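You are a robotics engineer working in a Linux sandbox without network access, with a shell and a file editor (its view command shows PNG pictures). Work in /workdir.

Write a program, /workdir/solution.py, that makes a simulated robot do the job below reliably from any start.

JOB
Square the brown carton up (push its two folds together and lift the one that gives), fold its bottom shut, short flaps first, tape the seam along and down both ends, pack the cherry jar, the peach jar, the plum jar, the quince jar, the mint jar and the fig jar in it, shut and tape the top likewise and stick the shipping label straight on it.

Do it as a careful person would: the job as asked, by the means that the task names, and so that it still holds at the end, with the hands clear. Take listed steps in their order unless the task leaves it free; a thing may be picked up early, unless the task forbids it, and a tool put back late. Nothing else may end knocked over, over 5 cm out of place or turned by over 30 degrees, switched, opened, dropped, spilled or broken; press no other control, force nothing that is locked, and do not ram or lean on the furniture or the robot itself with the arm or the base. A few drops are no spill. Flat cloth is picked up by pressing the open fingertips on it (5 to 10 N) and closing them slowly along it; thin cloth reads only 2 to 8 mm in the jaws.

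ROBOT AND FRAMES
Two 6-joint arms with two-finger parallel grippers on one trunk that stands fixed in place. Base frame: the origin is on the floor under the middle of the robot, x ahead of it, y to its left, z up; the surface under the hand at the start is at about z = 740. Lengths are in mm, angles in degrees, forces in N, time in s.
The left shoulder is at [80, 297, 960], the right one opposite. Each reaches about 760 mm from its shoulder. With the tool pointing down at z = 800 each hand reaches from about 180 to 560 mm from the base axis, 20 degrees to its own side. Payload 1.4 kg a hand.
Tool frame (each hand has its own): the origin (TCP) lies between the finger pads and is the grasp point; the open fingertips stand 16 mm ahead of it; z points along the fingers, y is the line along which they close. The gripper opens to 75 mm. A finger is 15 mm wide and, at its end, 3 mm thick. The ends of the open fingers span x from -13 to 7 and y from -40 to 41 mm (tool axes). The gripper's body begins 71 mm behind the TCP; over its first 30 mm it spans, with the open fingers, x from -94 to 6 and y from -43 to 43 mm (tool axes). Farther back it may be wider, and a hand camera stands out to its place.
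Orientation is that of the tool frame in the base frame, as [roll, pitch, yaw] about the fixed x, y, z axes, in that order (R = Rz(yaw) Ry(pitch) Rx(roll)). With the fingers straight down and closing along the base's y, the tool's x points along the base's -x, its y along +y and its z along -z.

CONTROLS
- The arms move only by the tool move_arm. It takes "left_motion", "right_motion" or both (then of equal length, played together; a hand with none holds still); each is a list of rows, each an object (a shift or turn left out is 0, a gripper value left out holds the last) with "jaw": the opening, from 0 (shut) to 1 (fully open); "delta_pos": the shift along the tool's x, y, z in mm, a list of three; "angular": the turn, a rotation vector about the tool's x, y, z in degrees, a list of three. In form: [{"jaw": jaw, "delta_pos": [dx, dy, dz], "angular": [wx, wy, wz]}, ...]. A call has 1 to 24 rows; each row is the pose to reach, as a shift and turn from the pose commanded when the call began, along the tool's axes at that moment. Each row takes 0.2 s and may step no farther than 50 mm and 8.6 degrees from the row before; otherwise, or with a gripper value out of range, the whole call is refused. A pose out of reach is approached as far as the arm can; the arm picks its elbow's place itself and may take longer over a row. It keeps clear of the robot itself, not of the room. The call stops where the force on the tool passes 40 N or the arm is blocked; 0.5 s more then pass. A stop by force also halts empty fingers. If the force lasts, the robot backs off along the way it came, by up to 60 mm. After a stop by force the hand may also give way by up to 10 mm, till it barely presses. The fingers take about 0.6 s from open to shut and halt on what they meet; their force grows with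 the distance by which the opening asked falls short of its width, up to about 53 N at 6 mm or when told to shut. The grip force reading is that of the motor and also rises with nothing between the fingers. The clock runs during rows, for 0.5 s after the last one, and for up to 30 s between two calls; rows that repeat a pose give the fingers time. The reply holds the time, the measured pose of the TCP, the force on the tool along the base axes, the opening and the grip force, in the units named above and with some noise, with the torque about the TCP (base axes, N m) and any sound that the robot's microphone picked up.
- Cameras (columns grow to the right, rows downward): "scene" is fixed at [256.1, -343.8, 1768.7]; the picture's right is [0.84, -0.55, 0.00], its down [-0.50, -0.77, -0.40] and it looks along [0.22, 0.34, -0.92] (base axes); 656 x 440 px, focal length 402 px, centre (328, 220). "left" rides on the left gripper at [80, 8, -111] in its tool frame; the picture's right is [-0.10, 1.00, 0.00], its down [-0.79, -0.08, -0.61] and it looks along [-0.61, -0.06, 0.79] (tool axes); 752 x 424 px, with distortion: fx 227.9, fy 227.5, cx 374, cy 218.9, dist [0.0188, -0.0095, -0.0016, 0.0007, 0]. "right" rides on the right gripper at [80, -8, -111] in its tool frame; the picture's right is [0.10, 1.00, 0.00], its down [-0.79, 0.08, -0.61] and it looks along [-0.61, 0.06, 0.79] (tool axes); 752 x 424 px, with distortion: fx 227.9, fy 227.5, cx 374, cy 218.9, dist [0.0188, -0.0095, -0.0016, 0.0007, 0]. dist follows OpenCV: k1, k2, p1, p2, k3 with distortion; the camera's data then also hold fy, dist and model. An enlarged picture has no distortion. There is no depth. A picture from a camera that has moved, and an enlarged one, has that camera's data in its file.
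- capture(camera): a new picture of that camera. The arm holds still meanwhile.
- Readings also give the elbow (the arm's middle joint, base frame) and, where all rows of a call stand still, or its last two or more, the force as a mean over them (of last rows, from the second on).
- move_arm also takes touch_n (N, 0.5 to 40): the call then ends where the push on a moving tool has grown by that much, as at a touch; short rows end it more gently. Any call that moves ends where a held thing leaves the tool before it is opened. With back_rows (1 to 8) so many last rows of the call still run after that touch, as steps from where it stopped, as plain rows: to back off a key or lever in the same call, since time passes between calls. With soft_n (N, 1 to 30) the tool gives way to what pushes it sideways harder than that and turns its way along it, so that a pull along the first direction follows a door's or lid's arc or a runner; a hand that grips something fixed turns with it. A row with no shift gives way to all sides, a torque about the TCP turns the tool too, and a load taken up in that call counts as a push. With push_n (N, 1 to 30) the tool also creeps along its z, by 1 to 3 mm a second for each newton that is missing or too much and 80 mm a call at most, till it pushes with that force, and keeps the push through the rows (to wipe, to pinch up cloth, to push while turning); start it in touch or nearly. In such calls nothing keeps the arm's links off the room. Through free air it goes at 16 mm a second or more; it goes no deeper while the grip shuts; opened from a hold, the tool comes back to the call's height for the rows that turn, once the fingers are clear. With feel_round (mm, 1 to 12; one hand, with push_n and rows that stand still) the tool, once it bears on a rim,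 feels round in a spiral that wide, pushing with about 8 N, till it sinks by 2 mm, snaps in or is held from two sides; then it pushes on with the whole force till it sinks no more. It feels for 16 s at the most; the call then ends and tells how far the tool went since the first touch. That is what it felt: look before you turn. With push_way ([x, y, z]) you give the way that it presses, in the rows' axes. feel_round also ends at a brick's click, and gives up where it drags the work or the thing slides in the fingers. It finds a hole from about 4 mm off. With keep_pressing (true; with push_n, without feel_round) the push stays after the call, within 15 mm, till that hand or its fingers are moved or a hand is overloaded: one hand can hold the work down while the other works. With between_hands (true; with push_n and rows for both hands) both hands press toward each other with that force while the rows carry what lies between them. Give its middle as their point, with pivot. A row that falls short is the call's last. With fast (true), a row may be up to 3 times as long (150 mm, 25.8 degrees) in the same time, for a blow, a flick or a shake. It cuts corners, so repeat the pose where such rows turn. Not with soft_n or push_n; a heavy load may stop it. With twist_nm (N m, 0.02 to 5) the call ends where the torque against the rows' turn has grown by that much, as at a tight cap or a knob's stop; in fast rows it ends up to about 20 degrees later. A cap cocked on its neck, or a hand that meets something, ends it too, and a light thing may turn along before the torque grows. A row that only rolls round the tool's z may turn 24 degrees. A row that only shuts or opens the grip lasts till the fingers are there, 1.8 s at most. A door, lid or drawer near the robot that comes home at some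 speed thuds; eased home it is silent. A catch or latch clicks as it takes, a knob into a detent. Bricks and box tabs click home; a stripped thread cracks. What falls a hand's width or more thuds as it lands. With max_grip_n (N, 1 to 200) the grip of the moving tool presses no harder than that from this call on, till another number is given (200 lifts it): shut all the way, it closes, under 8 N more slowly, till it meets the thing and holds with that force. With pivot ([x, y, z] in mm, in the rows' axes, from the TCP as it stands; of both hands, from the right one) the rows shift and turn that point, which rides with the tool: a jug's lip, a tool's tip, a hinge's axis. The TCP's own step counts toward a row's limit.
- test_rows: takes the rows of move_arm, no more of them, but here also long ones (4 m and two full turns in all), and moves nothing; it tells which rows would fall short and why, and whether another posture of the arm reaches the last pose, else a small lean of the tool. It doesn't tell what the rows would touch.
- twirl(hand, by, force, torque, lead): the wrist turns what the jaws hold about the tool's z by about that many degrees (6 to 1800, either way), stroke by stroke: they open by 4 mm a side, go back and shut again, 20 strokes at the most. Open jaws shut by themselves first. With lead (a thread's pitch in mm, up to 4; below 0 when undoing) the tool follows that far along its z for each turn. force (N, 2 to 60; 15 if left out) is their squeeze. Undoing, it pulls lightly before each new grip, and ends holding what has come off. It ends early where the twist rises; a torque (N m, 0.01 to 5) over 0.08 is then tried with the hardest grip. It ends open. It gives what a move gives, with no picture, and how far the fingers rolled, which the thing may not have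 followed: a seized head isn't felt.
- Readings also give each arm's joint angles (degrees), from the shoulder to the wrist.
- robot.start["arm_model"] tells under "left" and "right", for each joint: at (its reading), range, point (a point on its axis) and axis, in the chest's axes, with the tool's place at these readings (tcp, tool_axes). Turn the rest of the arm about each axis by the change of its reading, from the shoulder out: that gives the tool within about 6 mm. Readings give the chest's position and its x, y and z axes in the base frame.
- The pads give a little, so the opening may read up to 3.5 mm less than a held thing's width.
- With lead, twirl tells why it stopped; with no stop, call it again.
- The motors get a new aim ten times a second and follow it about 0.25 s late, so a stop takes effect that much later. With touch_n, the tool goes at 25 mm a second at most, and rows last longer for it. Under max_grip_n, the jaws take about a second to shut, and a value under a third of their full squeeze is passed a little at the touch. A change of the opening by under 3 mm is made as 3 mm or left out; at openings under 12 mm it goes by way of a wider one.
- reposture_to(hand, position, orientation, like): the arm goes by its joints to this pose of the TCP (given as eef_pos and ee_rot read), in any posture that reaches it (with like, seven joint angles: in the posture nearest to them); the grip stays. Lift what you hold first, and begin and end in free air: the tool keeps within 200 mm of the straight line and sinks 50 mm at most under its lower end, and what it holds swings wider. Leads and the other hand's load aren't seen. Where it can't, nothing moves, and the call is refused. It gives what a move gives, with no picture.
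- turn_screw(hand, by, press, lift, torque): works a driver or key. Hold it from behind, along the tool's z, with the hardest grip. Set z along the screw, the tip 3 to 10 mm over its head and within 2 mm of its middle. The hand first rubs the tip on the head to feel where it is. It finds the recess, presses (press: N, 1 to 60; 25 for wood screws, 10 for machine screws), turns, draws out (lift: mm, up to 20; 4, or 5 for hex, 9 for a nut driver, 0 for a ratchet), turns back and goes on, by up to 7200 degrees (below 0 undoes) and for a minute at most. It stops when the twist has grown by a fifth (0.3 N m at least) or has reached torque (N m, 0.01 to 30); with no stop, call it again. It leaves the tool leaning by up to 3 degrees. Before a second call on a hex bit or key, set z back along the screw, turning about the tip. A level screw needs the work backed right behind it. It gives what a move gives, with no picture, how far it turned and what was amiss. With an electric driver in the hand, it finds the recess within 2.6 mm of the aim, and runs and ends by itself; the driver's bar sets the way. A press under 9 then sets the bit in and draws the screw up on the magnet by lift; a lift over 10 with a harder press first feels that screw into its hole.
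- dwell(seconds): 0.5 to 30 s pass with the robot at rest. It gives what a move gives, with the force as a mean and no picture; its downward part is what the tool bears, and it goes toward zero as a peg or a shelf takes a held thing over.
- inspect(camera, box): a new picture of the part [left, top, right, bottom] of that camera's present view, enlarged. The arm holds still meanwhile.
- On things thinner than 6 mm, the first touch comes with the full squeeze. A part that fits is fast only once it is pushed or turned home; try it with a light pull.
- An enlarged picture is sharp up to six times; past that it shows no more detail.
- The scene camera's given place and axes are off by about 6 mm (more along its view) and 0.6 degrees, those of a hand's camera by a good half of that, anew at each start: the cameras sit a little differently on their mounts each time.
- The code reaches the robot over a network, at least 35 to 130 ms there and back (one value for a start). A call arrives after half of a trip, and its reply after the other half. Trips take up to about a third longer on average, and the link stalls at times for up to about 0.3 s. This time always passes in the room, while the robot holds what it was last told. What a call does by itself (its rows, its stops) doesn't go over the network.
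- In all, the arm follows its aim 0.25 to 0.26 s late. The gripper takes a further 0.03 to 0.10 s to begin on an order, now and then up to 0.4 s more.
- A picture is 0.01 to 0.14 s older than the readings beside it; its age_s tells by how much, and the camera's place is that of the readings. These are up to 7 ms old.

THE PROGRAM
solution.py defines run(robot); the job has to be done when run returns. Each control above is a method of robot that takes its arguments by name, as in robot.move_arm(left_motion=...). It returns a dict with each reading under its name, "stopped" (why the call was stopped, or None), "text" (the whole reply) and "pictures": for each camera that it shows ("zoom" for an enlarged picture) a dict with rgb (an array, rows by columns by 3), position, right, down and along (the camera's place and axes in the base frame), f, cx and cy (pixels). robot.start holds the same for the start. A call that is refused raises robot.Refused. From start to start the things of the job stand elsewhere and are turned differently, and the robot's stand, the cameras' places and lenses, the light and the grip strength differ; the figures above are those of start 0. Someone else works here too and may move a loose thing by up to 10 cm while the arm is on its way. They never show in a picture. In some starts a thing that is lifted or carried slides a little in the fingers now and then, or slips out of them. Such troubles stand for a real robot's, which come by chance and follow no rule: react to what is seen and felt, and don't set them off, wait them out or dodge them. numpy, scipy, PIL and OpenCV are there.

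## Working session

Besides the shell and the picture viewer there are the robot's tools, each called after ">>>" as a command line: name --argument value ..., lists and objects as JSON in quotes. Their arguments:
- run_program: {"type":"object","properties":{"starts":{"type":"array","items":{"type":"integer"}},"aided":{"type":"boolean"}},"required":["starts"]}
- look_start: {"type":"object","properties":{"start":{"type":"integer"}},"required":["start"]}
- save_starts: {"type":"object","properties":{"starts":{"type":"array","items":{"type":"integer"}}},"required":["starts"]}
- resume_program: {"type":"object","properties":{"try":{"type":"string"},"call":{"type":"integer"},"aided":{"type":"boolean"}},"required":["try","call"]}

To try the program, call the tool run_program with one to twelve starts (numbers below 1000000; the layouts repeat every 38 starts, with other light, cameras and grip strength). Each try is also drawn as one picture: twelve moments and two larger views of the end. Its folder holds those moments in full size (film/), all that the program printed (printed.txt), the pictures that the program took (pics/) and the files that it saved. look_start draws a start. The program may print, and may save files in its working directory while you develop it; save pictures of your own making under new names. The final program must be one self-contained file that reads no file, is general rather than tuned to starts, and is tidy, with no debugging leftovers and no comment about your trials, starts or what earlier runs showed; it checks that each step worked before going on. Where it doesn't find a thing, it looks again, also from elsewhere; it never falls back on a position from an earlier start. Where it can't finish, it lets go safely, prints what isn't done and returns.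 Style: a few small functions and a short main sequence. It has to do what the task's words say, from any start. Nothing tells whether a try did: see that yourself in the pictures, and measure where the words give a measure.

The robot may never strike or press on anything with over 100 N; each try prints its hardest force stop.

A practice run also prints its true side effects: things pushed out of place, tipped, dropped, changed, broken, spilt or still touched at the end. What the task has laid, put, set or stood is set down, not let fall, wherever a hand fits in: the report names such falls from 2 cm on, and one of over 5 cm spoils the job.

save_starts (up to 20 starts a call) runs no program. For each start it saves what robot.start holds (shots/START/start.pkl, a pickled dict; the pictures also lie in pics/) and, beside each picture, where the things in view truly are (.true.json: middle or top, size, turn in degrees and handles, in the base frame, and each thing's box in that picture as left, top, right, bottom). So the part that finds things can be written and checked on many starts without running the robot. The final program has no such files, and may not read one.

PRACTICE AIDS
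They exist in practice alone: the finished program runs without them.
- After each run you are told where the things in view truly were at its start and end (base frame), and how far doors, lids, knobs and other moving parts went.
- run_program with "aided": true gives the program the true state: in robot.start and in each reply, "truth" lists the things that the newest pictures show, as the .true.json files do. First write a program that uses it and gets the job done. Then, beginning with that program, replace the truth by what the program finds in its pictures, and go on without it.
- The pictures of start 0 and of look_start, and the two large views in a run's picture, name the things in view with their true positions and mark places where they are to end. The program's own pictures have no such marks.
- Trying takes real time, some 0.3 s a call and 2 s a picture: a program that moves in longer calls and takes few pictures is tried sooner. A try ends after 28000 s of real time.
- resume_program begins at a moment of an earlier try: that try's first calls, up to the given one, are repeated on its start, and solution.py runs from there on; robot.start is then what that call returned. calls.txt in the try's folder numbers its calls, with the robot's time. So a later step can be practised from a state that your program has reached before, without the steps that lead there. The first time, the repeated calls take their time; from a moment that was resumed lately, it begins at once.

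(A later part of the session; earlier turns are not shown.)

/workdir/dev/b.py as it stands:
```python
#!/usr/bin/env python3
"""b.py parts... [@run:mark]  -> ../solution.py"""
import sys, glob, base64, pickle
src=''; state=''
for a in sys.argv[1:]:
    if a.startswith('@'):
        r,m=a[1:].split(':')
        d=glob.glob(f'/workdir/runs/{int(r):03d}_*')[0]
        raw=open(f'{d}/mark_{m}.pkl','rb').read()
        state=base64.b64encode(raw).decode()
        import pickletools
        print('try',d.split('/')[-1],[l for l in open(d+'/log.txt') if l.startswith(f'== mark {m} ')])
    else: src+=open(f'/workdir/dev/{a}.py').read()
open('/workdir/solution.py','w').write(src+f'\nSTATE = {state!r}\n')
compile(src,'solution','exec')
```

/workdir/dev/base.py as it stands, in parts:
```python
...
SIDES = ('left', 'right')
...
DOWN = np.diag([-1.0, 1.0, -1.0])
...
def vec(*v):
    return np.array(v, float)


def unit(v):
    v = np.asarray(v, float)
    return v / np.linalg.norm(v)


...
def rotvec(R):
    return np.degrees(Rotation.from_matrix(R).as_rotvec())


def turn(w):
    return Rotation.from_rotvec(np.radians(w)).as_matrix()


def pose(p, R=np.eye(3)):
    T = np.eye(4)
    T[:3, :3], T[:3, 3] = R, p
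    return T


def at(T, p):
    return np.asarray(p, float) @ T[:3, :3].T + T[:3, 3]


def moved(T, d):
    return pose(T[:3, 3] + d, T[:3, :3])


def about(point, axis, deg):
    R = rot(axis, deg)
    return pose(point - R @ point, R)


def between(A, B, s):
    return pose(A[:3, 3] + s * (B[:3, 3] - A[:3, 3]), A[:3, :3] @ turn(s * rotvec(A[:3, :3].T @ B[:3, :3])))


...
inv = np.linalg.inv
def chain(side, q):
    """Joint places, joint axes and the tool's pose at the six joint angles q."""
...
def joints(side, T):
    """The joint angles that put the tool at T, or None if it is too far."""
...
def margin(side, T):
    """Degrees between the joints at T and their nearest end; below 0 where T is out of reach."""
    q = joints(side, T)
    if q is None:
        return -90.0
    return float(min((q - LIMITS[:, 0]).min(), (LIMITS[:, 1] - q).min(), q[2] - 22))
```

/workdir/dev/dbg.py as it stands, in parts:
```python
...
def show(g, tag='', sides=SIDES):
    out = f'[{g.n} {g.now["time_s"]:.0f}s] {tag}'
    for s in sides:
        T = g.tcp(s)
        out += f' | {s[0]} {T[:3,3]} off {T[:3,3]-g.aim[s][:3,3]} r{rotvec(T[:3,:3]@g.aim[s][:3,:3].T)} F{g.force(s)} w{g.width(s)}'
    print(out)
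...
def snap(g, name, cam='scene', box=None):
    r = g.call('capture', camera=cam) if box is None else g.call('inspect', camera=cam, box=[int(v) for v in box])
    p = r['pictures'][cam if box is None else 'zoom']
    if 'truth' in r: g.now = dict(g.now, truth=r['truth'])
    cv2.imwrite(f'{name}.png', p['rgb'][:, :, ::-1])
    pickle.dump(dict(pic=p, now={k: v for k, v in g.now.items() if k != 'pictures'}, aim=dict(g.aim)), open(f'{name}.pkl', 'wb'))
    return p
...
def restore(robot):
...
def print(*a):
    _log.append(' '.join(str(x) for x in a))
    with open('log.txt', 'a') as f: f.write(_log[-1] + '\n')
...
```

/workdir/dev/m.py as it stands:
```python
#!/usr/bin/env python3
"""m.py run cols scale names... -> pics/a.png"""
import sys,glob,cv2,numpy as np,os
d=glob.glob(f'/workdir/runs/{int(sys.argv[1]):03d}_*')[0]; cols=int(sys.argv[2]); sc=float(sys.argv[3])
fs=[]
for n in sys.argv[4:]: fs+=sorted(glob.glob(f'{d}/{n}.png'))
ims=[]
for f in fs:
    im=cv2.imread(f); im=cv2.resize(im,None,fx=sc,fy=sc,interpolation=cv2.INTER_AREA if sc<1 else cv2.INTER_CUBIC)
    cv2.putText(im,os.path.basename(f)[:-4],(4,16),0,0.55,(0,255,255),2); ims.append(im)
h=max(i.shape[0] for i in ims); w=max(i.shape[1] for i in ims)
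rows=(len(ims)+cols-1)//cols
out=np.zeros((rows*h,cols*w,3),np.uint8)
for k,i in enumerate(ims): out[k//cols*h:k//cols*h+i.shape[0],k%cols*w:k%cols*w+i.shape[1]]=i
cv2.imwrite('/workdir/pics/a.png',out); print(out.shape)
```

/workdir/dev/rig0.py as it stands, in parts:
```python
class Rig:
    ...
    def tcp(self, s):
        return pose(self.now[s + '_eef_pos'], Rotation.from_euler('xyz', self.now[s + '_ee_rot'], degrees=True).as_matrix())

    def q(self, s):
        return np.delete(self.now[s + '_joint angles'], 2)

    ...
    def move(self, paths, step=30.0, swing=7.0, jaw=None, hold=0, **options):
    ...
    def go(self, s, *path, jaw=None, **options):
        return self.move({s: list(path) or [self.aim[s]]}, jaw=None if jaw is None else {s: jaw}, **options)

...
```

>>> run_program --starts '[29,37]' --aided true

```text
start 29: the program ran to its end; ended at 107 s after 92 calls; force stops 0; side effects: none; picture: runs/008_start29/film.png
truly, at the start (base frame, mm): brown carton middle [440.0, 110.0, 742.0], turned -90.0 degrees; cherry jar middle [270.0, 244.0, 770.0], turned 73.0 degrees; brown carton inside top [400.0, 110.0, 818.0], turned -90.0 degrees; peach jar middle [618.0, 376.0, 770.0], turned -163.0 degrees; plum jar middle [609.0, 80.0, 770.0], turned 8.0 degrees; quince jar middle [516.0, 495.0, 770.0], turned 133.0 degrees; mint jar middle [471.0, 282.0, 770.0], turned -102.0 degrees; fig jar middle [602.0, 466.0, 770.0], turned -133.0 degrees; shipping label middle [525.0, -390.0, 815.0], turned -90.0 degrees; brown carton left bottom flap middle [360.0, 145.0, 748.0], turned to 0.0 degrees (shut 90.0, open 0.0); brown carton front bottom flap middle [356.0, 110.0, 742.0], turned to 0.0 degrees (shut 90.0, open 0.0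); red tape gun middle [449.0, -246.0, 769.0], turned 10.0 degrees; brown carton left wall middle [440.0, 145.0, 748.0], turned to 2.0 degrees (shut 90.0, open 0.0); label feeder middle [551.0, -390.0, 777.0], turned -90.0 degrees; brown carton left top flap middle [520.0, 145.0, 748.0], turned to 0.0 degrees (shut 90.0, open 0.0); brown carton front top flap middle [524.0, 110.0, 742.0], turned to 0.0 degrees (shut 90.0, open 0.0)
truly, at the end (base frame, mm): brown carton middle [440.0, 110.0, 742.0], turned -90.0 degrees; cherry jar middle [270.0, 244.0, 770.0], turned 73.0 degrees; brown carton inside top [400.0, 110.0, 818.0], turned -90.0 degrees; peach jar middle [618.0, 376.0, 770.0], turned -163.0 degrees; plum jar middle [609.0, 80.0, 770.0], turned 8.0 degrees; quince jar middle [516.0, 495.0, 770.0], turned 133.0 degrees; mint jar middle [471.0, 282.0, 770.0], turned -102.0 degrees; fig jar middle [602.0, 466.0, 770.0], turned -133.0 degrees; shipping label middle [525.0, -390.0, 815.0], turned -90.0 degrees
truly, parts that move: brown carton left bottom flap turns from 90 (shut) to 0 (open) degrees: 0 at the start, 0 to 0 on the way, 0 at the end; brown carton front bottom flap turns from 90 (shut) to 0 (open) degrees: 0 at the start, 0 to 0 on the way, 0 at the end; brown carton left wall turns from 90 (shut) to 0 (open) degrees: 2 at the start, 2 to 2 on the way, 2 at the end; brown carton left top flap turns from 90 (shut) to 0 (open) degrees: 0 at the start, 0 to 0 on the way, 0 at the end; brown carton front top flap turns from 90 (shut) to 0 (open) degrees: 0 at the start, 0 to 0 on the way, 0 at the end; brown carton back bottom flap turns from 90 (shut) to 0 (open) degrees: 0 at the start, 0 to 0 on the way, 0 at the end; brown carton back wall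 turns from 90 (shut) to 0 (open) degrees: 178 at the start, 178 to 178 on the way, 178 at the end; brown carton right bottom flap turns from 90 (shut) to 0 (open) degrees: -0 at the start, -0 to -0 on the way, -0 at the end

start 37: the program ran to its end; ended at 111 s after 92 calls; force stops 0; side effects: none; picture: runs/008_start37/film.png
truly, at the start (base frame, mm): brown carton middle [440.0, 110.0, 742.0], turned -90.0 degrees; cherry jar middle [634.0, 268.0, 770.0], turned 34.0 degrees; brown carton inside top [400.0, 110.0, 818.0], turned -90.0 degrees; peach jar middle [479.0, 336.0, 770.0], turned -90.0 degrees; plum jar middle [425.0, 478.0, 770.0], turned -170.0 degrees; quince jar middle [345.0, 316.0, 770.0], turned 68.0 degrees; mint jar middle [628.0, 180.0, 770.0], turned 109.0 degrees; fig jar middle [629.0, 368.0, 770.0], turned 34.0 degrees; shipping label middle [525.0, -390.0, 815.0], turned -90.0 degrees; brown carton back bottom flap middle [356.0, -40.0, 751.0], turned to 0.0 degrees (shut 90.0, open 0.0); brown carton right bottom flap middle [360.0, -75.0, 744.0], turned to -0.0 degrees (shut 90.0, open 0.0); brown carton left bottom flap middle [360.0, 145.0, 748.0], turned to 0.0 degrees (shut 90.0, open 0.0); brown carton front bottom flap middle [356.0, 110.0, 742.0], turned to 0.0 degrees (shut 90.0, open 0.0); brown carton back wall middle [440.0, -40.0, 751.0], turned to 178.0 degrees (shut 90.0, open 0.0); brown carton right wall middle [440.0, -75.0, 744.0], turned to 2.0 degrees (shut 90.0, open 0.0); brown carton left wall middle [440.0, 145.0, 748.0], turned to 2.0 degrees (shut 90.0, open 0.0)
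truly, at the end (base frame, mm): brown carton middle [440.0, 110.0, 742.0], turned -90.0 degrees; cherry jar middle [634.0, 268.0, 770.0], turned 34.0 degrees; brown carton inside top [400.0, 110.0, 818.0], turned -90.0 degrees; peach jar middle [479.0, 336.0, 770.0], turned -90.0 degrees; plum jar middle [425.0, 478.0, 770.0], turned -170.0 degrees; quince jar middle [345.0, 316.0, 770.0], turned 68.0 degrees; mint jar middle [628.0, 180.0, 770.0], turned 109.0 degrees; fig jar middle [629.0, 368.0, 770.0], turned 34.0 degrees; shipping label middle [525.0, -390.0, 815.0], turned -90.0 degrees
truly, parts that move: brown carton back bottom flap turns from 90 (shut) to 0 (open) degrees: 0 at the start, 0 to 0 on the way, 0 at the end; brown carton right bottom flap turns from 90 (shut) to 0 (open) degrees: -0 at the start, -0 to -0 on the way, -0 at the end; brown carton left bottom flap turns from 90 (shut) to 0 (open) degrees: 0 at the start, 0 to 0 on the way, 0 at the end; brown carton front bottom flap turns from 90 (shut) to 0 (open) degrees: 0 at the start, 0 to 0 on the way, 0 at the end; brown carton back wall turns from 90 (shut) to 0 (open) degrees: 178 at the start, 178 to 178 on the way, 178 at the end; brown carton right wall turns from 90 (shut) to 0 (open) degrees: 2 at the start, 2 to 2 on the way, 2 at the end; brown carton left wall turns from 90 (shut) to 0 (open) degrees: 2 at the start, 2 to 2 on the way, 2 at the end; brown carton left top flap turns from 90 (shut) to 0 (open) degrees: 0 at the start, 0 to 0 on the way, 0 at the end
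```

```bash
cd /workdir/dev; grep -c . ../runs/008*/log.txt; grep '!!\|>>' ../runs/00[89]*/log.txt;  ./m.py 8 4 0.6 'left0[0-5]' 'right0[0-5]'
```

```text
../runs/008_start29/log.txt:50
../runs/008_start37/log.txt:50
../runs/008_start29/log.txt:   >> ["right hand out of reach, approached as far as the arm can: row 6 (row 6: the arm would meet the robot's body; short by 29.0 mm and 4.0 degrees)"]
../runs/008_start29/log.txt:   >> ['right hand out of reach, approached as far as the arm can: row 7 (row 7: joint 4 at its end (1 is at the shoulder); short by 20.0 mm and 7.0 degrees)']
../runs/008_start29/log.txt:   >> ['right hand out of reach, approached as far as the arm can: row 5 (row 5: joint 4 at its end (1 is at the shoulder); short by 25.0 mm and 4.0 degrees)']
../runs/008_start29/log.txt:   >> ['right hand out of reach, approached as far as the arm can: row 5 (row 5: joint 4 at its end (1 is at the shoulder); short by 16.0 mm and 8.0 degrees)']
../runs/008_start29/log.txt:   >> ["right hand out of reach, approached as far as the arm can: row 8 (row 8: the arm would meet the robot's body; short by 12.0 mm and 9.0 degrees)"]
../runs/008_start29/log.txt:   >> ['right hand out of reach, approached as far as the arm can: row 9 (row 9: joint 6 at its end (1 is at the shoulder); short by 6.0 mm and 2.0 degrees)']
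../runs/008_start37/log.txt:   >> ["right hand out of reach, approached as far as the arm can: row 6 (row 6: the arm would meet the robot's body; short by 28.0 mm and 3.0 degrees)"]
../runs/008_start37/log.txt:   >> ['right hand out of reach, approached as far as the arm can: row 7 (row 7: joint 4 at its end (1 is at the shoulder); short by 19.0 mm and 6.0 degrees)']
../runs/008_start37/log.txt:   >> ['right hand out of reach, approached as far as the arm can: row 5 (row 5: joint 4 at its end (1 is at the shoulder); short by 23.0 mm and 4.0 degrees)']
../runs/008_start37/log.txt:   >> ['right hand out of reach, approached as far as the arm can: row 5 (row 5: joint 4 at its end (1 is at the shoulder); short by 15.0 mm and 8.0 degrees)']
../runs/008_start37/log.txt:   >> ["right hand out of reach, approached as far as the arm can: row 8 (row 8: the arm would meet the robot's body; short by 12.0 mm and 9.0 degrees)"]
../runs/008_start37/log.txt:   >> ['right hand out of reach, approached as far as the arm can: row 9 (row 9: joint 6 at its end (1 is at the shoulder); short by 5.0 mm and 2.0 degrees)']
(762, 1804, 3)
```

View /workdir/pics/a.png

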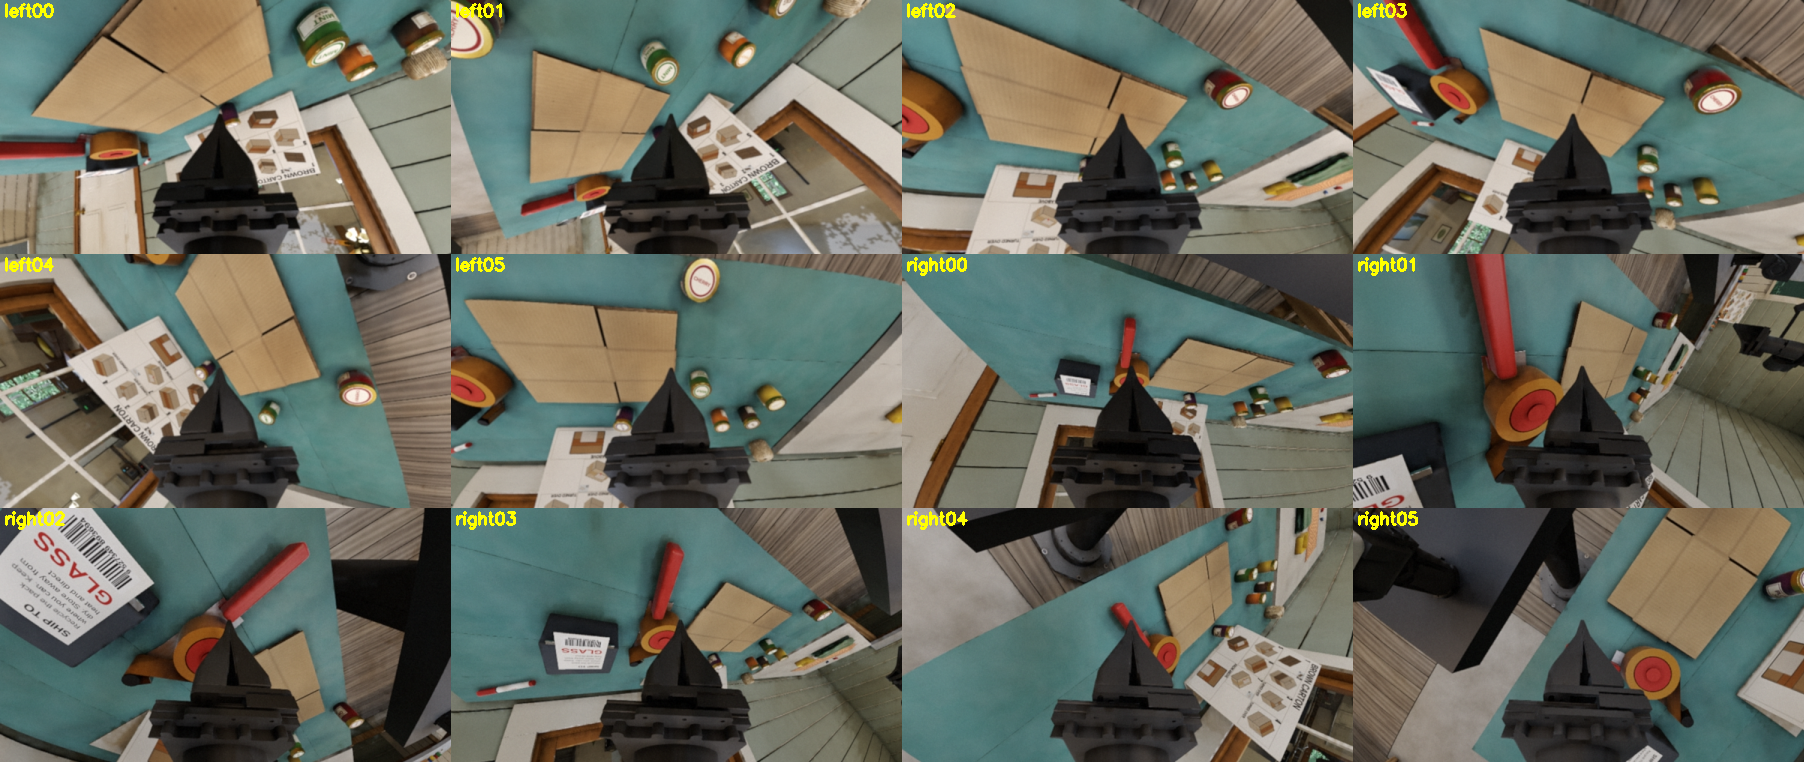

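```bash
cd /workdir/dev; sed -i "s#d=glob.glob(f'/workdir/runs/{int(sys.argv\[1\]):03d}_\*')\[0\]#a=sys.argv[1].split('_'); d=sorted(glob.glob(f'/workdir/runs/{int(a[0]):03d}_*'+(f'start{a[1]}' if a[1:] else '')))[0]#" m.py
cat > cal1.py <<'E'
from base import *
import pickle,glob,sys
from scipy.optimize import least_squares
from scipy.ndimage import map_coordinates, gaussian_filter1d
np.set_printoptions(precision=1,suppress=True,linewidth=200)
def campose(p): return pose(p['position'],Rotation.from_matrix(np.column_stack([p['right'],p['down'],p['along']])).as_matrix())
def proj(p,C,P):
    d=at(inv(C),P); z=np.maximum(d[...,2],1); x=d[...,0]/z;y=d[...,1]/z
    r2=np.minimum(x*x+y*y,4)
    k1,k2,p1,p2,k3=p.get('dist',np.zeros(5))
    s=1+k1*r2+k2*r2*r2
    return np.stack([p['cx']+p['f']*(x*s+2*p1*x*y+p2*(r2+2*x*x)),p['cy']+p.get('fy',p['f'])*(y*s+p1*(r2+2*y*y)+2*p2*x*y)],-1)
def seg(a,b,n,ch,inward):
    a,b=vec(*a),vec(*b); t=(np.arange(n)+.5)/n
    return [(a+(b-a)*s,unit(b-a),vec(*inward),ch) for s in t]
def model(tr,C,sh):
    E=[]; c=C[:3,3]
    zt=lambda y: 752.5 if y<70 else 751-(y-70)*.035
    for sx in (-1,1):
        near=(c[0]-440)*sx>120
        for (y0,y1,l) in ((-140,60,sh[0]),(80,210,sh[1])):
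            if near: E+=seg((440+sx*l,y0,zt(y0)),(440+sx*l,y1,zt(y1)),10,3,(-sx,0,0))
            else: E+=seg((440+sx*l,y0,zt(y0)),(440+sx*l,y1,zt(y1)),10,0,(-sx,0,0))
        if c[1]>-150: E+=seg((440+sx*55,-150+sh[2],752.5),(440+sx*112,-150+sh[2],752.5),6,0,(0,1,0))
        if c[1]<220: E+=seg((440+sx*55,220-sh[3],746),(440+sx*112,220-sh[3],746),6,0,(0,-1,0))
    for t in tr:
        if t['name'].endswith('jar') and c[2]>850:
            for a in np.arange(10)*.628:
                d=vec(np.cos(a),np.sin(a),0); E.append((vec(*t['centre'][:2],801)+sh[4]*d,np.cross(Z,d),-d,1))
    for s in (-1,1):
        E+=seg((475,-390+38*s,815),(575,-390+38*s,815),6,2,(0,-s,0)); E+=seg((525+57*s,-420,815),(525+57*s,-360,815),5,2,(-s,0,0))
    return [np.array(x) for x in zip(*E)]
def chans(rgb):
    f=cv2.GaussianBlur(rgb.astype('f4'),(0,0),.6); R,G,B=f.transpose(2,0,1)
    return np.array([(R-B)*1.0+.3*R,B*1.,(R+G+B)/3,R*1.0])
def measure(p,C,M,ch,rad,hand):
    P,T,N,k=M
    u=proj(p,C,P); t=proj(p,C,P+T)-u; n=np.stack([-t[:,1],t[:,0]],1); n/=np.linalg.norm(n,axis=1)[:,None]+1e-9
    n*=np.sign(((proj(p,C,P+N)-u)*n).sum(1))[:,None]
    s=np.arange(-rad-2,rad+2.01,.25); S=u[:,None]+s[None,:,None]*n[:,None]
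    prof=map_coordinates(ch,[np.broadcast_to(k[:,None],S.shape[:2]),S[...,1]-.5*0,S[...,0]-.5*0],order=1,mode='nearest')
    g=gaussian_filter1d(prof,2,axis=1,order=1)[:,8:-8]*4; s=s[8:-8]
    i=(g*np.exp(-(s/rad)**2*.5)).argmax(1); st=g[np.arange(len(i)),i]
    h,w=ch.shape[1:]
    ok=(st>8)&(u[:,0]>8)&(u[:,0]<w-8)&(u[:,1]>4)&(u[:,1]<h-4)&(at(inv(C),P)[:,2]>30)&(i>0)&(i<len(s)-1)
    if hand: ok&=~((u[:,1]>185)&(np.abs(u[:,0]-374)<18+(u[:,1]-185)*.85))
    return ok,u+s[i][:,None]*n,n
def delta(C,x): return C@pose(x[:3],turn(x[3:]))
def solve(p,C,tr,sh,hand=True):
    ch=chans(p['rgb'])
    R,G,B=p['rgb'].astype('f4').transpose(2,0,1); q=(R-B)/(R+G+B+20)
    card=cv2.GaussianBlur(((q>.1)&(q<.27)&(R>90)).astype('f4')-(q<-.05),(0,0),2)
    gx,gy=np.meshgrid(np.arange(290,600,10),np.arange(-180,260,10)); gx=gx.ravel();gy=gy.ravel()
    G3=np.stack([gx,gy,0*gx+750],1); w=np.where((abs(gx-440)<120)&(gy>-150)&(gy<220),1,-1.5)
    def score(x):
        u=proj(p,delta(C,np.r_[0,0,0,x]),G3); return -(map_coordinates(card,[u[:,1],u[:,0]],order=1)*w).sum()
    from scipy.optimize import minimize
    best=min((minimize(score,x0,method='Nelder-Mead',options=dict(initial_simplex=x0+np.vstack([np.zeros(3),2*np.eye(3)]),xatol=.05,fatol=.5)) for x0 in (np.zeros(3),)),key=lambda r:r.fun)
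    x=np.r_[0,0,0,best.x]
    for rad in (9,7,5,4,3,2,2):
        M=model(tr,delta(C,x),sh); ok,U,n=measure(p,delta(C,x),M,ch,rad,hand)
        f=lambda x: np.r_[((proj(p,delta(C,x),M[0][ok])-U[ok])*n[ok]).sum(1),x[:3]/100,x[3:]/30]
        r=least_squares(f,x,loss='cauchy',f_scale=rad/5); x=r.x
    sd=np.sqrt(np.diag(np.linalg.inv(r.jac.T@r.jac)))*.4
    return delta(C,x),M,ok,U,n,np.median(abs(r.fun)),sd
if __name__=='__main__':
  for st in (29,37):
    d=f'../runs/008_start{st}'; tr={}
    fs=sorted(glob.glob(d+'/left*.pkl')+glob.glob(d+'/right*.pkl')); Ds=[pickle.load(open(f,'rb')) for f in fs]
    for D in Ds:
        for t in D['now']['truth']: tr[t['name']]=t
    tr=list(tr.values()); sh=vec(121,117,2,3,19)
    for it in range(3):
        res=[solve(D['pic'],campose(D['pic']),tr,sh) for D in Ds]
        def f(s):
            out=[]
            for D,(C,M,ok,U,n,e,sd) in zip(Ds,res):
                out.append(((proj(D['pic'],C,model(tr,C,s)[0][ok])-U[ok])*n[ok]).sum(1))
            return np.concatenate(out)
        sh=least_squares(f,sh,loss='cauchy',f_scale=.5).x; print(sh)
    out=[];ims=[]
    for fn,D,(C,M,ok,U,n,e,sd) in zip(fs,Ds,res):
        s='left' if 'left' in fn else 'right'; now=D['now']
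        T=pose(now[s+'_eef_pos'],Rotation.from_euler('xyz',now[s+'_ee_rot'],degrees=True).as_matrix())
        Tt=C@inv(campose(D['pic']))@T
        out.append(dict(s=s,T=T,Tt=Tt,C=C,C0=campose(D['pic']),q=np.delete(now[s+'_joint angles'],2),sd=sd,e=e,n=ok.sum(),aim=D['aim'][s]))
        qt=joints(s,Tt)
        if st==29: print(fn[-11:-4],ok.sum(),round(e,2),round(max(sd[:3]),1),'dp',Tt[:3,3]-T[:3,3],'dr',rotvec(T[:3,:3].T@Tt[:3,:3]),'dq',None if qt is None else qt-joints(s,T))
        im=D['pic']['rgb'][:,:,::-1].copy()
        for u in proj(D['pic'],C,M[0][ok]): cv2.circle(im,tuple(int(round(v)) for v in u),1,(255,0,255),-1)
        ims.append(im)
    pickle.dump(out,open(f'cal{st}.pkl','wb'))
  cv2.imwrite('../pics/a.png',np.vstack([np.hstack(ims[0:2]),np.hstack(ims[22:24])]))
E
time python3 cal1.py
```

```text
[121.1 117.    1.9   2.9  19.3]
[121.2 117.1   1.9   2.8  19.5]
[121.3 117.2   1.8   2.7  19.6]
/left00 103 0.24 0.4 dp [-2.7  9.7 -4.2] dr [-0.   2.8 -1.2] dq [-1.6  0.4 -0.7  2.9 -1.   0.6]
/left01 61 0.36 0.8 dp [10.6  1.5 -3.9] dr [ 0.9  1.  -2.4] dq [-0.9  3.6 -3.5  1.2 -0.4  1.7]
/left02 70 0.21 0.5 dp [ 4.6  8.9 -1.2] dr [-1.8 -0.5 -1.1] dq [-1.1  0.7 -0.7  1.4  1.1  0.2]
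/left03 107 0.24 0.4 dp [ 0.6 10.2 -4.6] dr [-3.1  0.3 -2.7] dq [-1.1  0.9 -0.6  2.5  1.1  1.7]
/left04 54 0.09 1.9 dp [ 1.9  3.6 -6.3] dr [-2.7 -0.2 -1.6] dq [-0.7  1.9 -1.5  2.4 -0.   0.8]
/left05 82 0.24 0.6 dp [2.8 2.4 1.1] dr [-0.5  1.1 -3. ] dq [-0.9  1.2 -1.7  1.6 -0.   2.2]
/left06 53 0.09 0.6 dp [ 8.2  7.9 -5.1] dr [ 0.4  1.4 -2.9] dq [-1.5  3.4 -3.7  2.3  0.3  0.8]
/left07 116 0.25 0.4 dp [ 0.6  8.5 -8.5] dr [-1.3  1.6  0.8] dq [-1.5  0.5  0.5  0.6 -1.7 -1.1]
/left08 122 0.25 0.5 dp [10.6  6.  -5.6] dr [-1.6 -1.2 -2.2] dq [-1.4  0.8  0.5 -0.9  1.1  1.1]
/left09 90 0.28 0.7 dp [ 5.3  7.4 -2.5] dr [-1.6  0.8 -3.1] dq [-1.7  0.6 -0.1  0.5  0.7  1.8]
/left10 84 0.23 1.0 dp [ 8.5  8.5 -5. ] dr [-2.4  0.6 -2.4] dq [-1.5  1.8 -1.4  1.7  1.6  0.4]
/left11 63 0.19 1.6 dp [ 3.6  4.4 -4.6] dr [-1.  -0.2 -1.6] dq [-0.5  0.5 -0.   0.   0.8  1. ]
/left12 99 0.25 0.7 dp [2.5 1.7 0. ] dr [ 0.1  1.3 -3.3] dq [-0.9  1.8 -1.8  1.4 -0.2  2.3]
/left13 63 0.23 1.0 dp [ 9.1  7.1 -6. ] dr [-1.3  1.1 -3.3] dq [-1.2  4.2 -5.   5.8  0.1 -1.5]
/left14 128 0.24 0.4 dp [ 2.5  5.3 -4.3] dr [-1.   0.8 -1.5] dq [-1.1  0.3  0.3  0.3 -0.7  0.8]
/left15 96 0.23 0.7 dp [ 8.6  6.9 -5.4] dr [-1.5 -1.8 -2.2] dq [-0.8  0.9 -0.5  0.5  2.1  1.3]
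/left16 120 0.23 0.8 dp [1.6 3.1 0.2] dr [-0.5  2.1 -3.5] dq [-0.9  2.  -2.4  2.4  0.2  2.8]
/left17 63 0.08 1.2 dp [-2.2  9.6 -8.1] dr [-2.  -0.4 -1.3] dq [-0.8  0.2  0.7  1.5  0.7 -0.4]
/left18 102 0.25 0.6 dp [ 2.3  7.3 -4.9] dr [-0.9  2.  -1. ] dq [-1.5  0.7 -0.4  1.5 -0.5  1.4]
/left19 111 0.23 0.9 dp [ 9.6  6.2 -4. ] dr [-2.1 -0.3 -2.6] dq [-0.7  1.7 -0.9 -0.9  1.8  2.1]
/left20 67 0.22 0.8 dp [ 1.7  5.2 -2.5] dr [ 0.2  0.2 -3.9] dq [-0.6  0.9 -1.2  0.6  0.2  3.2]
/left21 108 0.22 0.7 dp [ 4.5  4.4 -2.1] dr [-0.2  1.4 -1.5] dq [-0.6  2.5 -2.7  1.9  0.3  0.3]
right00 126 0.23 1.0 dp [ 7.5 -7.9 -1.3] dr [-0.5  0.5 -1.7] dq [-2.4  3.  -1.1 -0.9 -1.3 -4. ]
right01 81 0.26 0.8 dp [10.  -6.3 -8.6] dr [ 2.  -1.  -1.4] dq [-0.3  1.1 -1.4 -1.7  1.5 -0.3]
right02 31 0.11 2.8 dp [-15.9 -71.3 -10.8] dr [ 2.4 -7.9  1.2] dq [-11.6  -9.8  17.2 -14.   -2.8 -10.2]
right03 103 0.24 0.6 dp [ 7.3 -6.8 -2.5] dr [ 0.5  1.4 -1.3] dq [-0.2  2.6 -2.7  1.2  1.1 -1.9]
right04 106 0.2 1.5 dp [  5.7 -10.   -9. ] dr [ 0.6 -0.3 -2.1] dq [-0.5  2.4 -2.2 -0.5  0.8 -2.4]
right05 35 0.02 6.3 dp [-0.8  0.4 -4.4] dr [ 0.4 -1.3 -1.2] dq [ 0.6 -0.1  0.6 -1.1  1.  -0.4]
right06 113 0.24 0.9 dp [ 6.1 -8.  -1. ] dr [ 0.5  0.6 -0.5] dq [-1.5  1.2 -1.1  0.7  0.2 -2.1]
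right07 116 0.24 0.6 dp [ 9.1 -6.3 -7. ] dr [ 1.  -0.8 -0.9] dq [-0.2  1.8 -2.2 -0.7  0.8 -0.8]
right08 108 0.21 1.2 dp [10.6 -5.4 -5.5] dr [-0.1  0.   0. ] dq [ 0.2  2.7 -1.5 -1.1 -0.1  0.2]
right09 99 0.24 1.2 dp [  6.  -11.5  -1.9] dr [ 0.4  0.5 -2.6] dq [-2.5  1.8 -1.   0.2  0.3 -5.3]
right10 92 0.24 1.1 dp [10.3 -2.1 -4.1] dr [ 0.5 -0.5  1.1] dq [ 0.1  1.9 -1.4 -1.2  0.   1.3]
right11 98 0.25 1.2 dp [ 8.5 -6.1 -5.9] dr [ 0.5  0.1 -1.2] dq [-0.2  2.2 -2.3 -0.1  0.6 -1.3]
right12 68 0.16 1.1 dp [ 2.4 -7.4 -0.2] dr [-1.1  1.5 -2.4] dq [-1.5  1.8 -2.2  2.1 -0.8 -4. ]
right13 26 0.09 20.8 dp [-42.4  -1.4  17. ] dr [ 5.9 -1.3  0.7] dq [  4.4 -28.7   0.5  30.8   8.5   2.3]
right14 54 0.09 1.6 dp [12.1  1.5  1.1] dr [ 0.  -0.3  0.4] dq [ 0.8  2.2 -2.6 -0.1 -0.3  1.3]
right15 47 0.06 1.3 dp [ 14.3  -6.  -13.5] dr [-1.2  1.1 -1.7] dq [-0.2  6.4 -3.2 -0.9  0.2 -3.3]
right16 7 0.0 73.5 dp [ -4.7 -51.4 -19.3] dr [-4.8 10.5 10.2] dq [-7.5  9.1 -5.1  4.7  4.9  3.5]
right17 91 0.21 2.0 dp [ 12.  -11.6  -4.5] dr [ 0.1 -0.1 -1.7] dq [-1.   3.5 -2.6 -0.9 -0.  -2.7]
right18 19 0.04 7.8 dp [-1.1  7.7 13.7] dr [ 0.4  2.2 -1.7] dq [ 4.3  2.2 -5.1  8.2  3.   4.5]
right19 29 0.08 3.1 dp [ -0.6 -11.4 -38.2] dr [ 2.  -3.6  0. ] dq [-3.6  3.2  5.9 -6.7 -3.9 -4.3]
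right20 75 0.22 0.9 dp [ 5.1 -6.1  0.8] dr [-0.4  0.4 -2.2] dq [-1.5  1.  -1.3  0.4 -1.1 -3.5]
right21 59 0.21 2.3 dp [  0.3 -15.7  -2.1] dr [ 1.9  0.8 -0.9] dq [-2.7  0.7 -2.8  6.1  0.1 -5.3]
[121.1 117.1   2.    2.9  19.4]
[121.2 117.1   1.9   2.8  19.6]
[121.3 117.2   1.9   2.8  19.7]
real	0m51.959s
user	0m50.598s
sys	0m1.337s
```

```bash
cd /workdir/dev; cat > cal2.py <<'E'
from base import *
import pickle
from scipy.optimize import least_squares
np.set_printoptions(precision=2,suppress=True,linewidth=220)
def grav(s,q):
    P,A,T=chain(s,q)
    ms=[(1,1.45,(P[1]+P[2])/2),(2,1.0,(P[2]+P[3])/2),(3,.45,P[3]*.3+P[4]*.7),(4,.4,P[5]),(5,.7,at(T,(-35,0,-90)))]
    return np.array([sum(A[j]@np.cross(c-P[j],-9.81*m*Z) for k,m,c in ms if k>=j)/1000 for j in range(6)])
def fk(s,q,geo):
    P,A,T=chain(s,q); E=np.eye(4)
    if geo is None: return T
    P0,A0,_=chain(s,(0,0,90,90,90,0))
    Ts=np.eye(4)
    for j in range(6):
        Ts=Ts@pose(P0[j])@pose(geo[j,:3],turn(geo[j,3:]))@pose(-P0[j])@about(P0[j],A0[j],q[j]-(0,0,90,90,90,0)[j])
    return Ts@pose((281,300*(1 if s=='left' else -1),1043.7),DOWN)
for st in (29,37):
  data=pickle.load(open(f'cal{st}.pkl','rb'))
  for s in SIDES:
    D=[d for d in data if d['s']==s and max(d['sd'][:3])<1.7 and d['n']>50]
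    for d in D:
        d['q']=joints(s,d['T']); d['g']=grav(s,d['q']); qa=joints(s,d['aim']); d['lag']=np.clip(qa-d['q'],-1,1) if qa is not None else np.zeros(6)
    for name in ('o','oc','ocb','ocbl','ocg','ocbg'):
        def f(x,prior=True):
            out=[]
            for d in D:
                dq=x[6:12]+('c' in name)*x[12:18]*d['g']+('b' in name)*x[18:24]*np.tanh(d['g']/.1)+('l' in name)*x[24:30]*d['lag']
                T=fk(s,d['q']+dq,x[30:66].reshape(6,6) if 'g' in name else None)@pose(x[:3],turn(x[3:6]))
                out.append(np.r_[T[:3,3]-d['Tt'][:3,3],rotvec(T[:3,:3].T@d['Tt'][:3,:3])*4])
            out=np.array(out)
            return np.r_[out.ravel(),x[:3]/3,x[3:6]/.4,x[6:12]/3,x[12:18]/2,x[18:30]/1,x[30:]/np.tile([2,2,2,1,1,1],6)] if prior else out
        r=least_squares(f,np.zeros(66)); o=f(r.x,False); x=r.x
        print(st,s,len(D),name,'rms',np.sqrt((o[:,:3]**2).sum(1).mean()).round(1),(np.sqrt((o[:,3:]**2).sum(1).mean())/4).round(2),*(['cam',x[:6],'o',x[6:12],'c',x[12:18],'b',x[18:24]] if name in('ocb',) else ['l',x[24:30]] if name=='ocbl' else []))
        if name=='ocbg' and st==29: print(x[:30].reshape(5,6)[:4]); print(x[30:].reshape(6,6))
E
time python3 cal2.py
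```

```text
29 left 21 o rms 5.1 1.47
29 left 21 oc rms 4.8 1.35
29 left 21 ocb rms 4.8 1.27 cam [-2.71  4.31 -0.01 -0.16 -0.42 -0.09] o [-0.57  2.09  1.61  1.26  0.23  1.86] c [-0.   -0.11 -0.61  1.1  -0.91  1.04] b [-0.    0.23  0.18 -0.06  0.64  2.62]
29 left 21 ocbl rms 3.7 0.82 l [-0.05 -0.76 -0.91 -0.85 -0.83 -0.7 ]
29 left 21 ocg rms 4.1 1.14
29 left 21 ocbg rms 4.1 1.09
[[-1.35  3.23 -1.92 -0.13 -0.11 -0.07]
 [-1.8   2.01  2.04  1.57 -1.59  1.71]
 [-0.   -0.03 -0.79  0.88  0.56  0.86]
 [ 0.    0.22  0.23 -0.04  0.57  2.18]]
[[ 7.17  1.71 -2.77 -0.49 -1.01  0.2 ]
 [ 1.76 -3.53 -2.88  0.4   0.22  0.51]
 [-0.   -3.56 -1.45  1.94  0.23 -0.58]
 [-1.56 -3.61 -0.43  0.59  0.18 -0.65]
 [-1.35 -3.63  2.08 -0.18 -0.26  0.49]
 [-1.37  0.24  0.86 -0.21  0.21  0.19]]
29 right 13 o rms 2.8 1.47
29 right 13 oc rms 2.7 1.29
29 right 13 ocb rms 2.7 1.28 cam [-8.69 -8.95  0.27  0.89 -0.09  0.09] o [-0.17  0.43  0.58  0.23 -1.05 -1.55] c [ 0.   -0.07 -0.07  1.12  3.92 -0.25] b [-0.    0.05  0.06 -0.28 -0.05 -0.83]
29 right 13 ocbl rms 2.3 1.23 l [-0.01 -0.09  0.15  0.58  0.17 -0.15]
29 right 13 ocg rms 1.9 1.15
29 right 13 ocbg rms 1.8 1.12
[[-7.76 -7.47  0.58  0.69  0.27  0.07]
 [ 0.17  0.6   0.84  0.33 -2.26 -1.79]
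 [-0.   -0.02 -0.1   0.85  4.85  0.96]
 [-0.    0.07  0.09 -0.18 -0.4   2.3 ]]
[[ 2.78 -2.42  0.96  0.56 -0.47  0.02]
 [ 2.32  0.31  0.96 -0.16  0.07 -0.01]
 [-0.02  0.31 -0.69  0.23  0.09 -0.05]
 [-1.4   0.31 -0.4  -1.87  0.04 -1.49]
 [-1.47  0.28  0.2   0.25 -0.44 -0.7 ]
 [-1.48  1.95 -0.27 -0.05 -0.21  0.2 ]]
37 left 22 o rms 3.9 1.43
37 left 22 oc rms 3.8 1.23
37 left 22 ocb rms 3.8 1.18 cam [-0.17 -1.14 -0.78 -0.3  -0.28  0.08] o [-0.39  1.16  1.46  0.58 -1.37 -3.59] c [ 0.   -0.03 -0.5   1.34  2.22  1.04] b [-0.    0.13  0.16 -0.22  0.    2.5 ]
37 left 22 ocbl rms 2.8 0.7 l [ 0.06 -0.43 -0.44 -0.76 -0.8  -0.78]
37 left 22 ocg rms 3.2 1.14
37 left 22 ocbg rms 3.2 1.1
37 right 12 o rms 10.1 1.29
37 right 12 oc rms 9.0 1.32
37 right 12 ocb rms 9.0 1.28 cam [-0.75 -4.93  5.73  0.05  0.2   0.08] o [ 1.24  3.63 -4.32  2.74  0.53  0.77] c [-0.   -0.22  0.45  0.23  0.9  -1.01] b [ 0.    0.4  -0.48 -0.   -0.28 -2.64]
37 right 12 ocbl rms 8.2 1.22 l [0.15 0.24 0.4  0.92 0.45 0.1 ]
37 right 12 ocg rms 7.1 1.0
37 right 12 ocbg rms 6.8 0.94
real	1m13.409s
user	1m29.367s
sys	0m0.084s
```

```bash
cd /workdir/dev; cat > cal3.py <<'E'
from base import *
import pickle,glob
from scipy.optimize import least_squares
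np.set_printoptions(precision=2,suppress=True,linewidth=220)
exec(open('cal2.py').read().split('def fk')[0].split('linewidth=220)')[1])
import PIL.Image
rows=[]
for st in (29,37):
  data=pickle.load(open(f'cal{st}.pkl','rb'))
  dd=f'../runs/008_start{st}'
  fs=sorted(glob.glob(dd+'/left*.pkl')+glob.glob(dd+'/right*.pkl'))
  for d,f in zip(data,fs):
      now=pickle.load(open(f,'rb'))['now']; s=d['s']
      d['q']=joints(s,d['T']); P,A,T=chain(s,d['q'])
      F=vec(*now[s+'_force']); M=vec(*now[s+'_ft_torque'])
      d['tau']=np.array([A[j]@(np.cross(T[:3,3]-P[j],F)/1000+M) for j in range(6)])
      d['g']=grav(s,d['q']); qa=joints(s,d['aim']); d['lag']=qa-d['q'] if qa is not None else np.zeros(6)
  pickle.dump(data,open(f'cal{st}.pkl','wb'))
  D=[d for d in data if d['s']=='left']
  if st==29:
    for d in D[:10]: print('lag',d['lag'],'tau',d['tau'],'g',d['g'])
  for j in range(6):
      a=np.polyfit([d['tau'][j] for d in D],[d['lag'][j] for d in D],1); print(j,a,np.std([d['lag'][j]-np.polyval(a,d['tau'][j]) for d in D]).round(2),np.abs([d['tau'][j] for d in D]).max().round(2))
E
time python3 cal3.py
```

```text
lag [-0.13  0.85 -1.26 -1.14  1.23  1.  ] tau [-0.44  0.59  1.82  1.13  0.2  -0.15] g [ 0.    5.8   5.23  0.98 -0.15  0.01]
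lag [-0.27  0.2  -0.76  1.49 -0.59 -1.06] tau [ 0.25  0.98  1.46  0.62 -0.18  0.17] g [ 0.    5.67  5.64  0.88 -0.08  0.03]
lag [-0.19  0.4  -0.78  1.05 -0.98  2.49] tau [-0.12  0.41  1.96  1.52  0.14 -0.3 ] g [ 0.    8.31  4.82 -0.02 -0.05  0.  ]
lag [-0.5  -0.13 -0.21 -1.18 -1.51 -0.85] tau [-0.11  0.05 -1.16 -0.95  0.06  0.22] g [ 0.    5.84  5.36  0.53  0.07 -0.02]
lag [-0.41  0.27 -0.76  0.06  0.05  1.4 ] tau [ 0.33  1.08  1.43  0.62  0.   -0.2 ] g [ 0.    5.12  5.93  0.89  0.09 -0.03]
lag [-0.36  0.44 -0.25  0.61  0.64 -1.39] tau [ 0.05 -0.    1.1   0.98 -0.07 -0.03] g [ 0.    7.32  4.95 -0.04 -0.01  0.  ]
lag [-0.37  0.29 -0.19  0.04 -1.31 -1.69] tau [-0.    1.02  2.54  1.68  0.13  0.17] g [ 0.    8.63  4.8  -0.01  0.18 -0.02]
lag [-0.06  0.5  -0.91  0.02  2.21  2.69] tau [-0.26  0.39  2.    1.23  0.17 -0.31] g [ 0.    6.14  5.09  1.   -0.2  -0.02]
lag [-0.37  0.01 -0.49  2.12 -1.32 -0.48] tau [-0.2   1.08  0.76  0.04  0.07  0.06] g [ 0.    6.1   5.5   0.84 -0.15 -0.02]
lag [-0.35 -0.05 -0.13  0.89 -0.88 -1.57] tau [ 0.6  -0.16 -1.56 -1.27 -0.36  0.22] g [ 0.    4.72  5.15  0.54 -0.1   0.  ]
0 [-0.14 -0.34] 0.12 1.16
1 [0.19 0.34] 0.31 1.71
2 [-0.21 -0.44] 0.34 3.22
3 [0.43 0.34] 1.16 2.53
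4 [ 0.15 -0.31] 1.29 0.36
5 [-5.49 -0.03] 1.03 0.49
0 [-0.29 -0.42] 0.23 0.76
1 [0.18 0.24] 0.52 1.6
2 [-0.25 -0.3 ] 0.74 3.15
3 [0.54 0.3 ] 1.45 2.54
4 [ 1.61 -0.48] 1.26 0.34
5 [-5.33  0.13] 1.27 0.49
real	0m1.050s
user	0m0.957s
sys	0m0.142s
```

```bash
cd /workdir/dev; cat > e4.py <<'E'
PTS=[(0,0,16),(-95,60,-55),(-95,-60,-55),(95,0,-125),(-44,0,-200)]
def okpath(s, A, B):
    for t in np.linspace(0, 1, 10):
        T=between(A,B,t); P=at(T,PTS)
        if margin(s,T)<4 or P[:,2].min()<835 or P[:,0].min()<190 or P[:,0].max()>600: return False
    return True
def run(robot):
    g, _ = restore(robot)
    print('start', g.tcp('left'), g.tcp('right'))
    rng = np.random.default_rng(2)
    park = {'left': pose((290,480,960),DOWN), 'right': pose((290,-480,960),DOWN)}
    g.move(park)
    C = vec(440,35,745)
    for s in SIDES:
        sg = 1 if s=='left' else -1
        k=0
        while k<36:
            if k%3==0:
                p = vec(rng.uniform(280,520), sg*rng.uniform(-50,300), rng.uniform(870,1020))
                R = turn(rng.normal(size=3)*35)@DOWN
                T = pose(p,R)
                c = at(T,(80,0,-111)); a = R@vec(-.61,0,.79); dn = R@vec(-.79,0,-.61); rt = R[:,1]
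                d = C-c
                if d@a<=0 or abs(d@rt/(d@a))>0.6 or not -0.45<d@dn/(d@a)<-0.1 or not 230<np.linalg.norm(d)<400: continue
                if margin(s,T)<12 or not okpath(s,g.aim[s],T) or not okpath(s,moved(T,(-10,0,-20)),moved(T,(10,0,-20))): continue
                sgn = rng.choice([-1,1],6)
            else: sgn = -sgn if k%3==1 else rng.choice([-1,1],6)
            pre = chain(s, joints(s,T)-sgn*vec(2.5,2.5,2.5,7,7,9))[2]
            g.go(s,pre,T,jaw=0,step=30,swing=7); show(g,k,[s]); g.aim['sgn']=sgn; snap(g,f'{s}{k:02d}',s); k+=1
        for _ in range(3000):
            M = pose(vec(rng.uniform(280,420), sg*rng.uniform(150,450), rng.uniform(900,1020)), turn(rng.normal(size=3)*20)@DOWN)
            if okpath(s,g.aim[s],M) and okpath(s,M,park[s]): break
        g.go(s,M,park[s],step=45,swing=8)
E
./b.py base rig0 dbg e4
```

```text
(no output)
```

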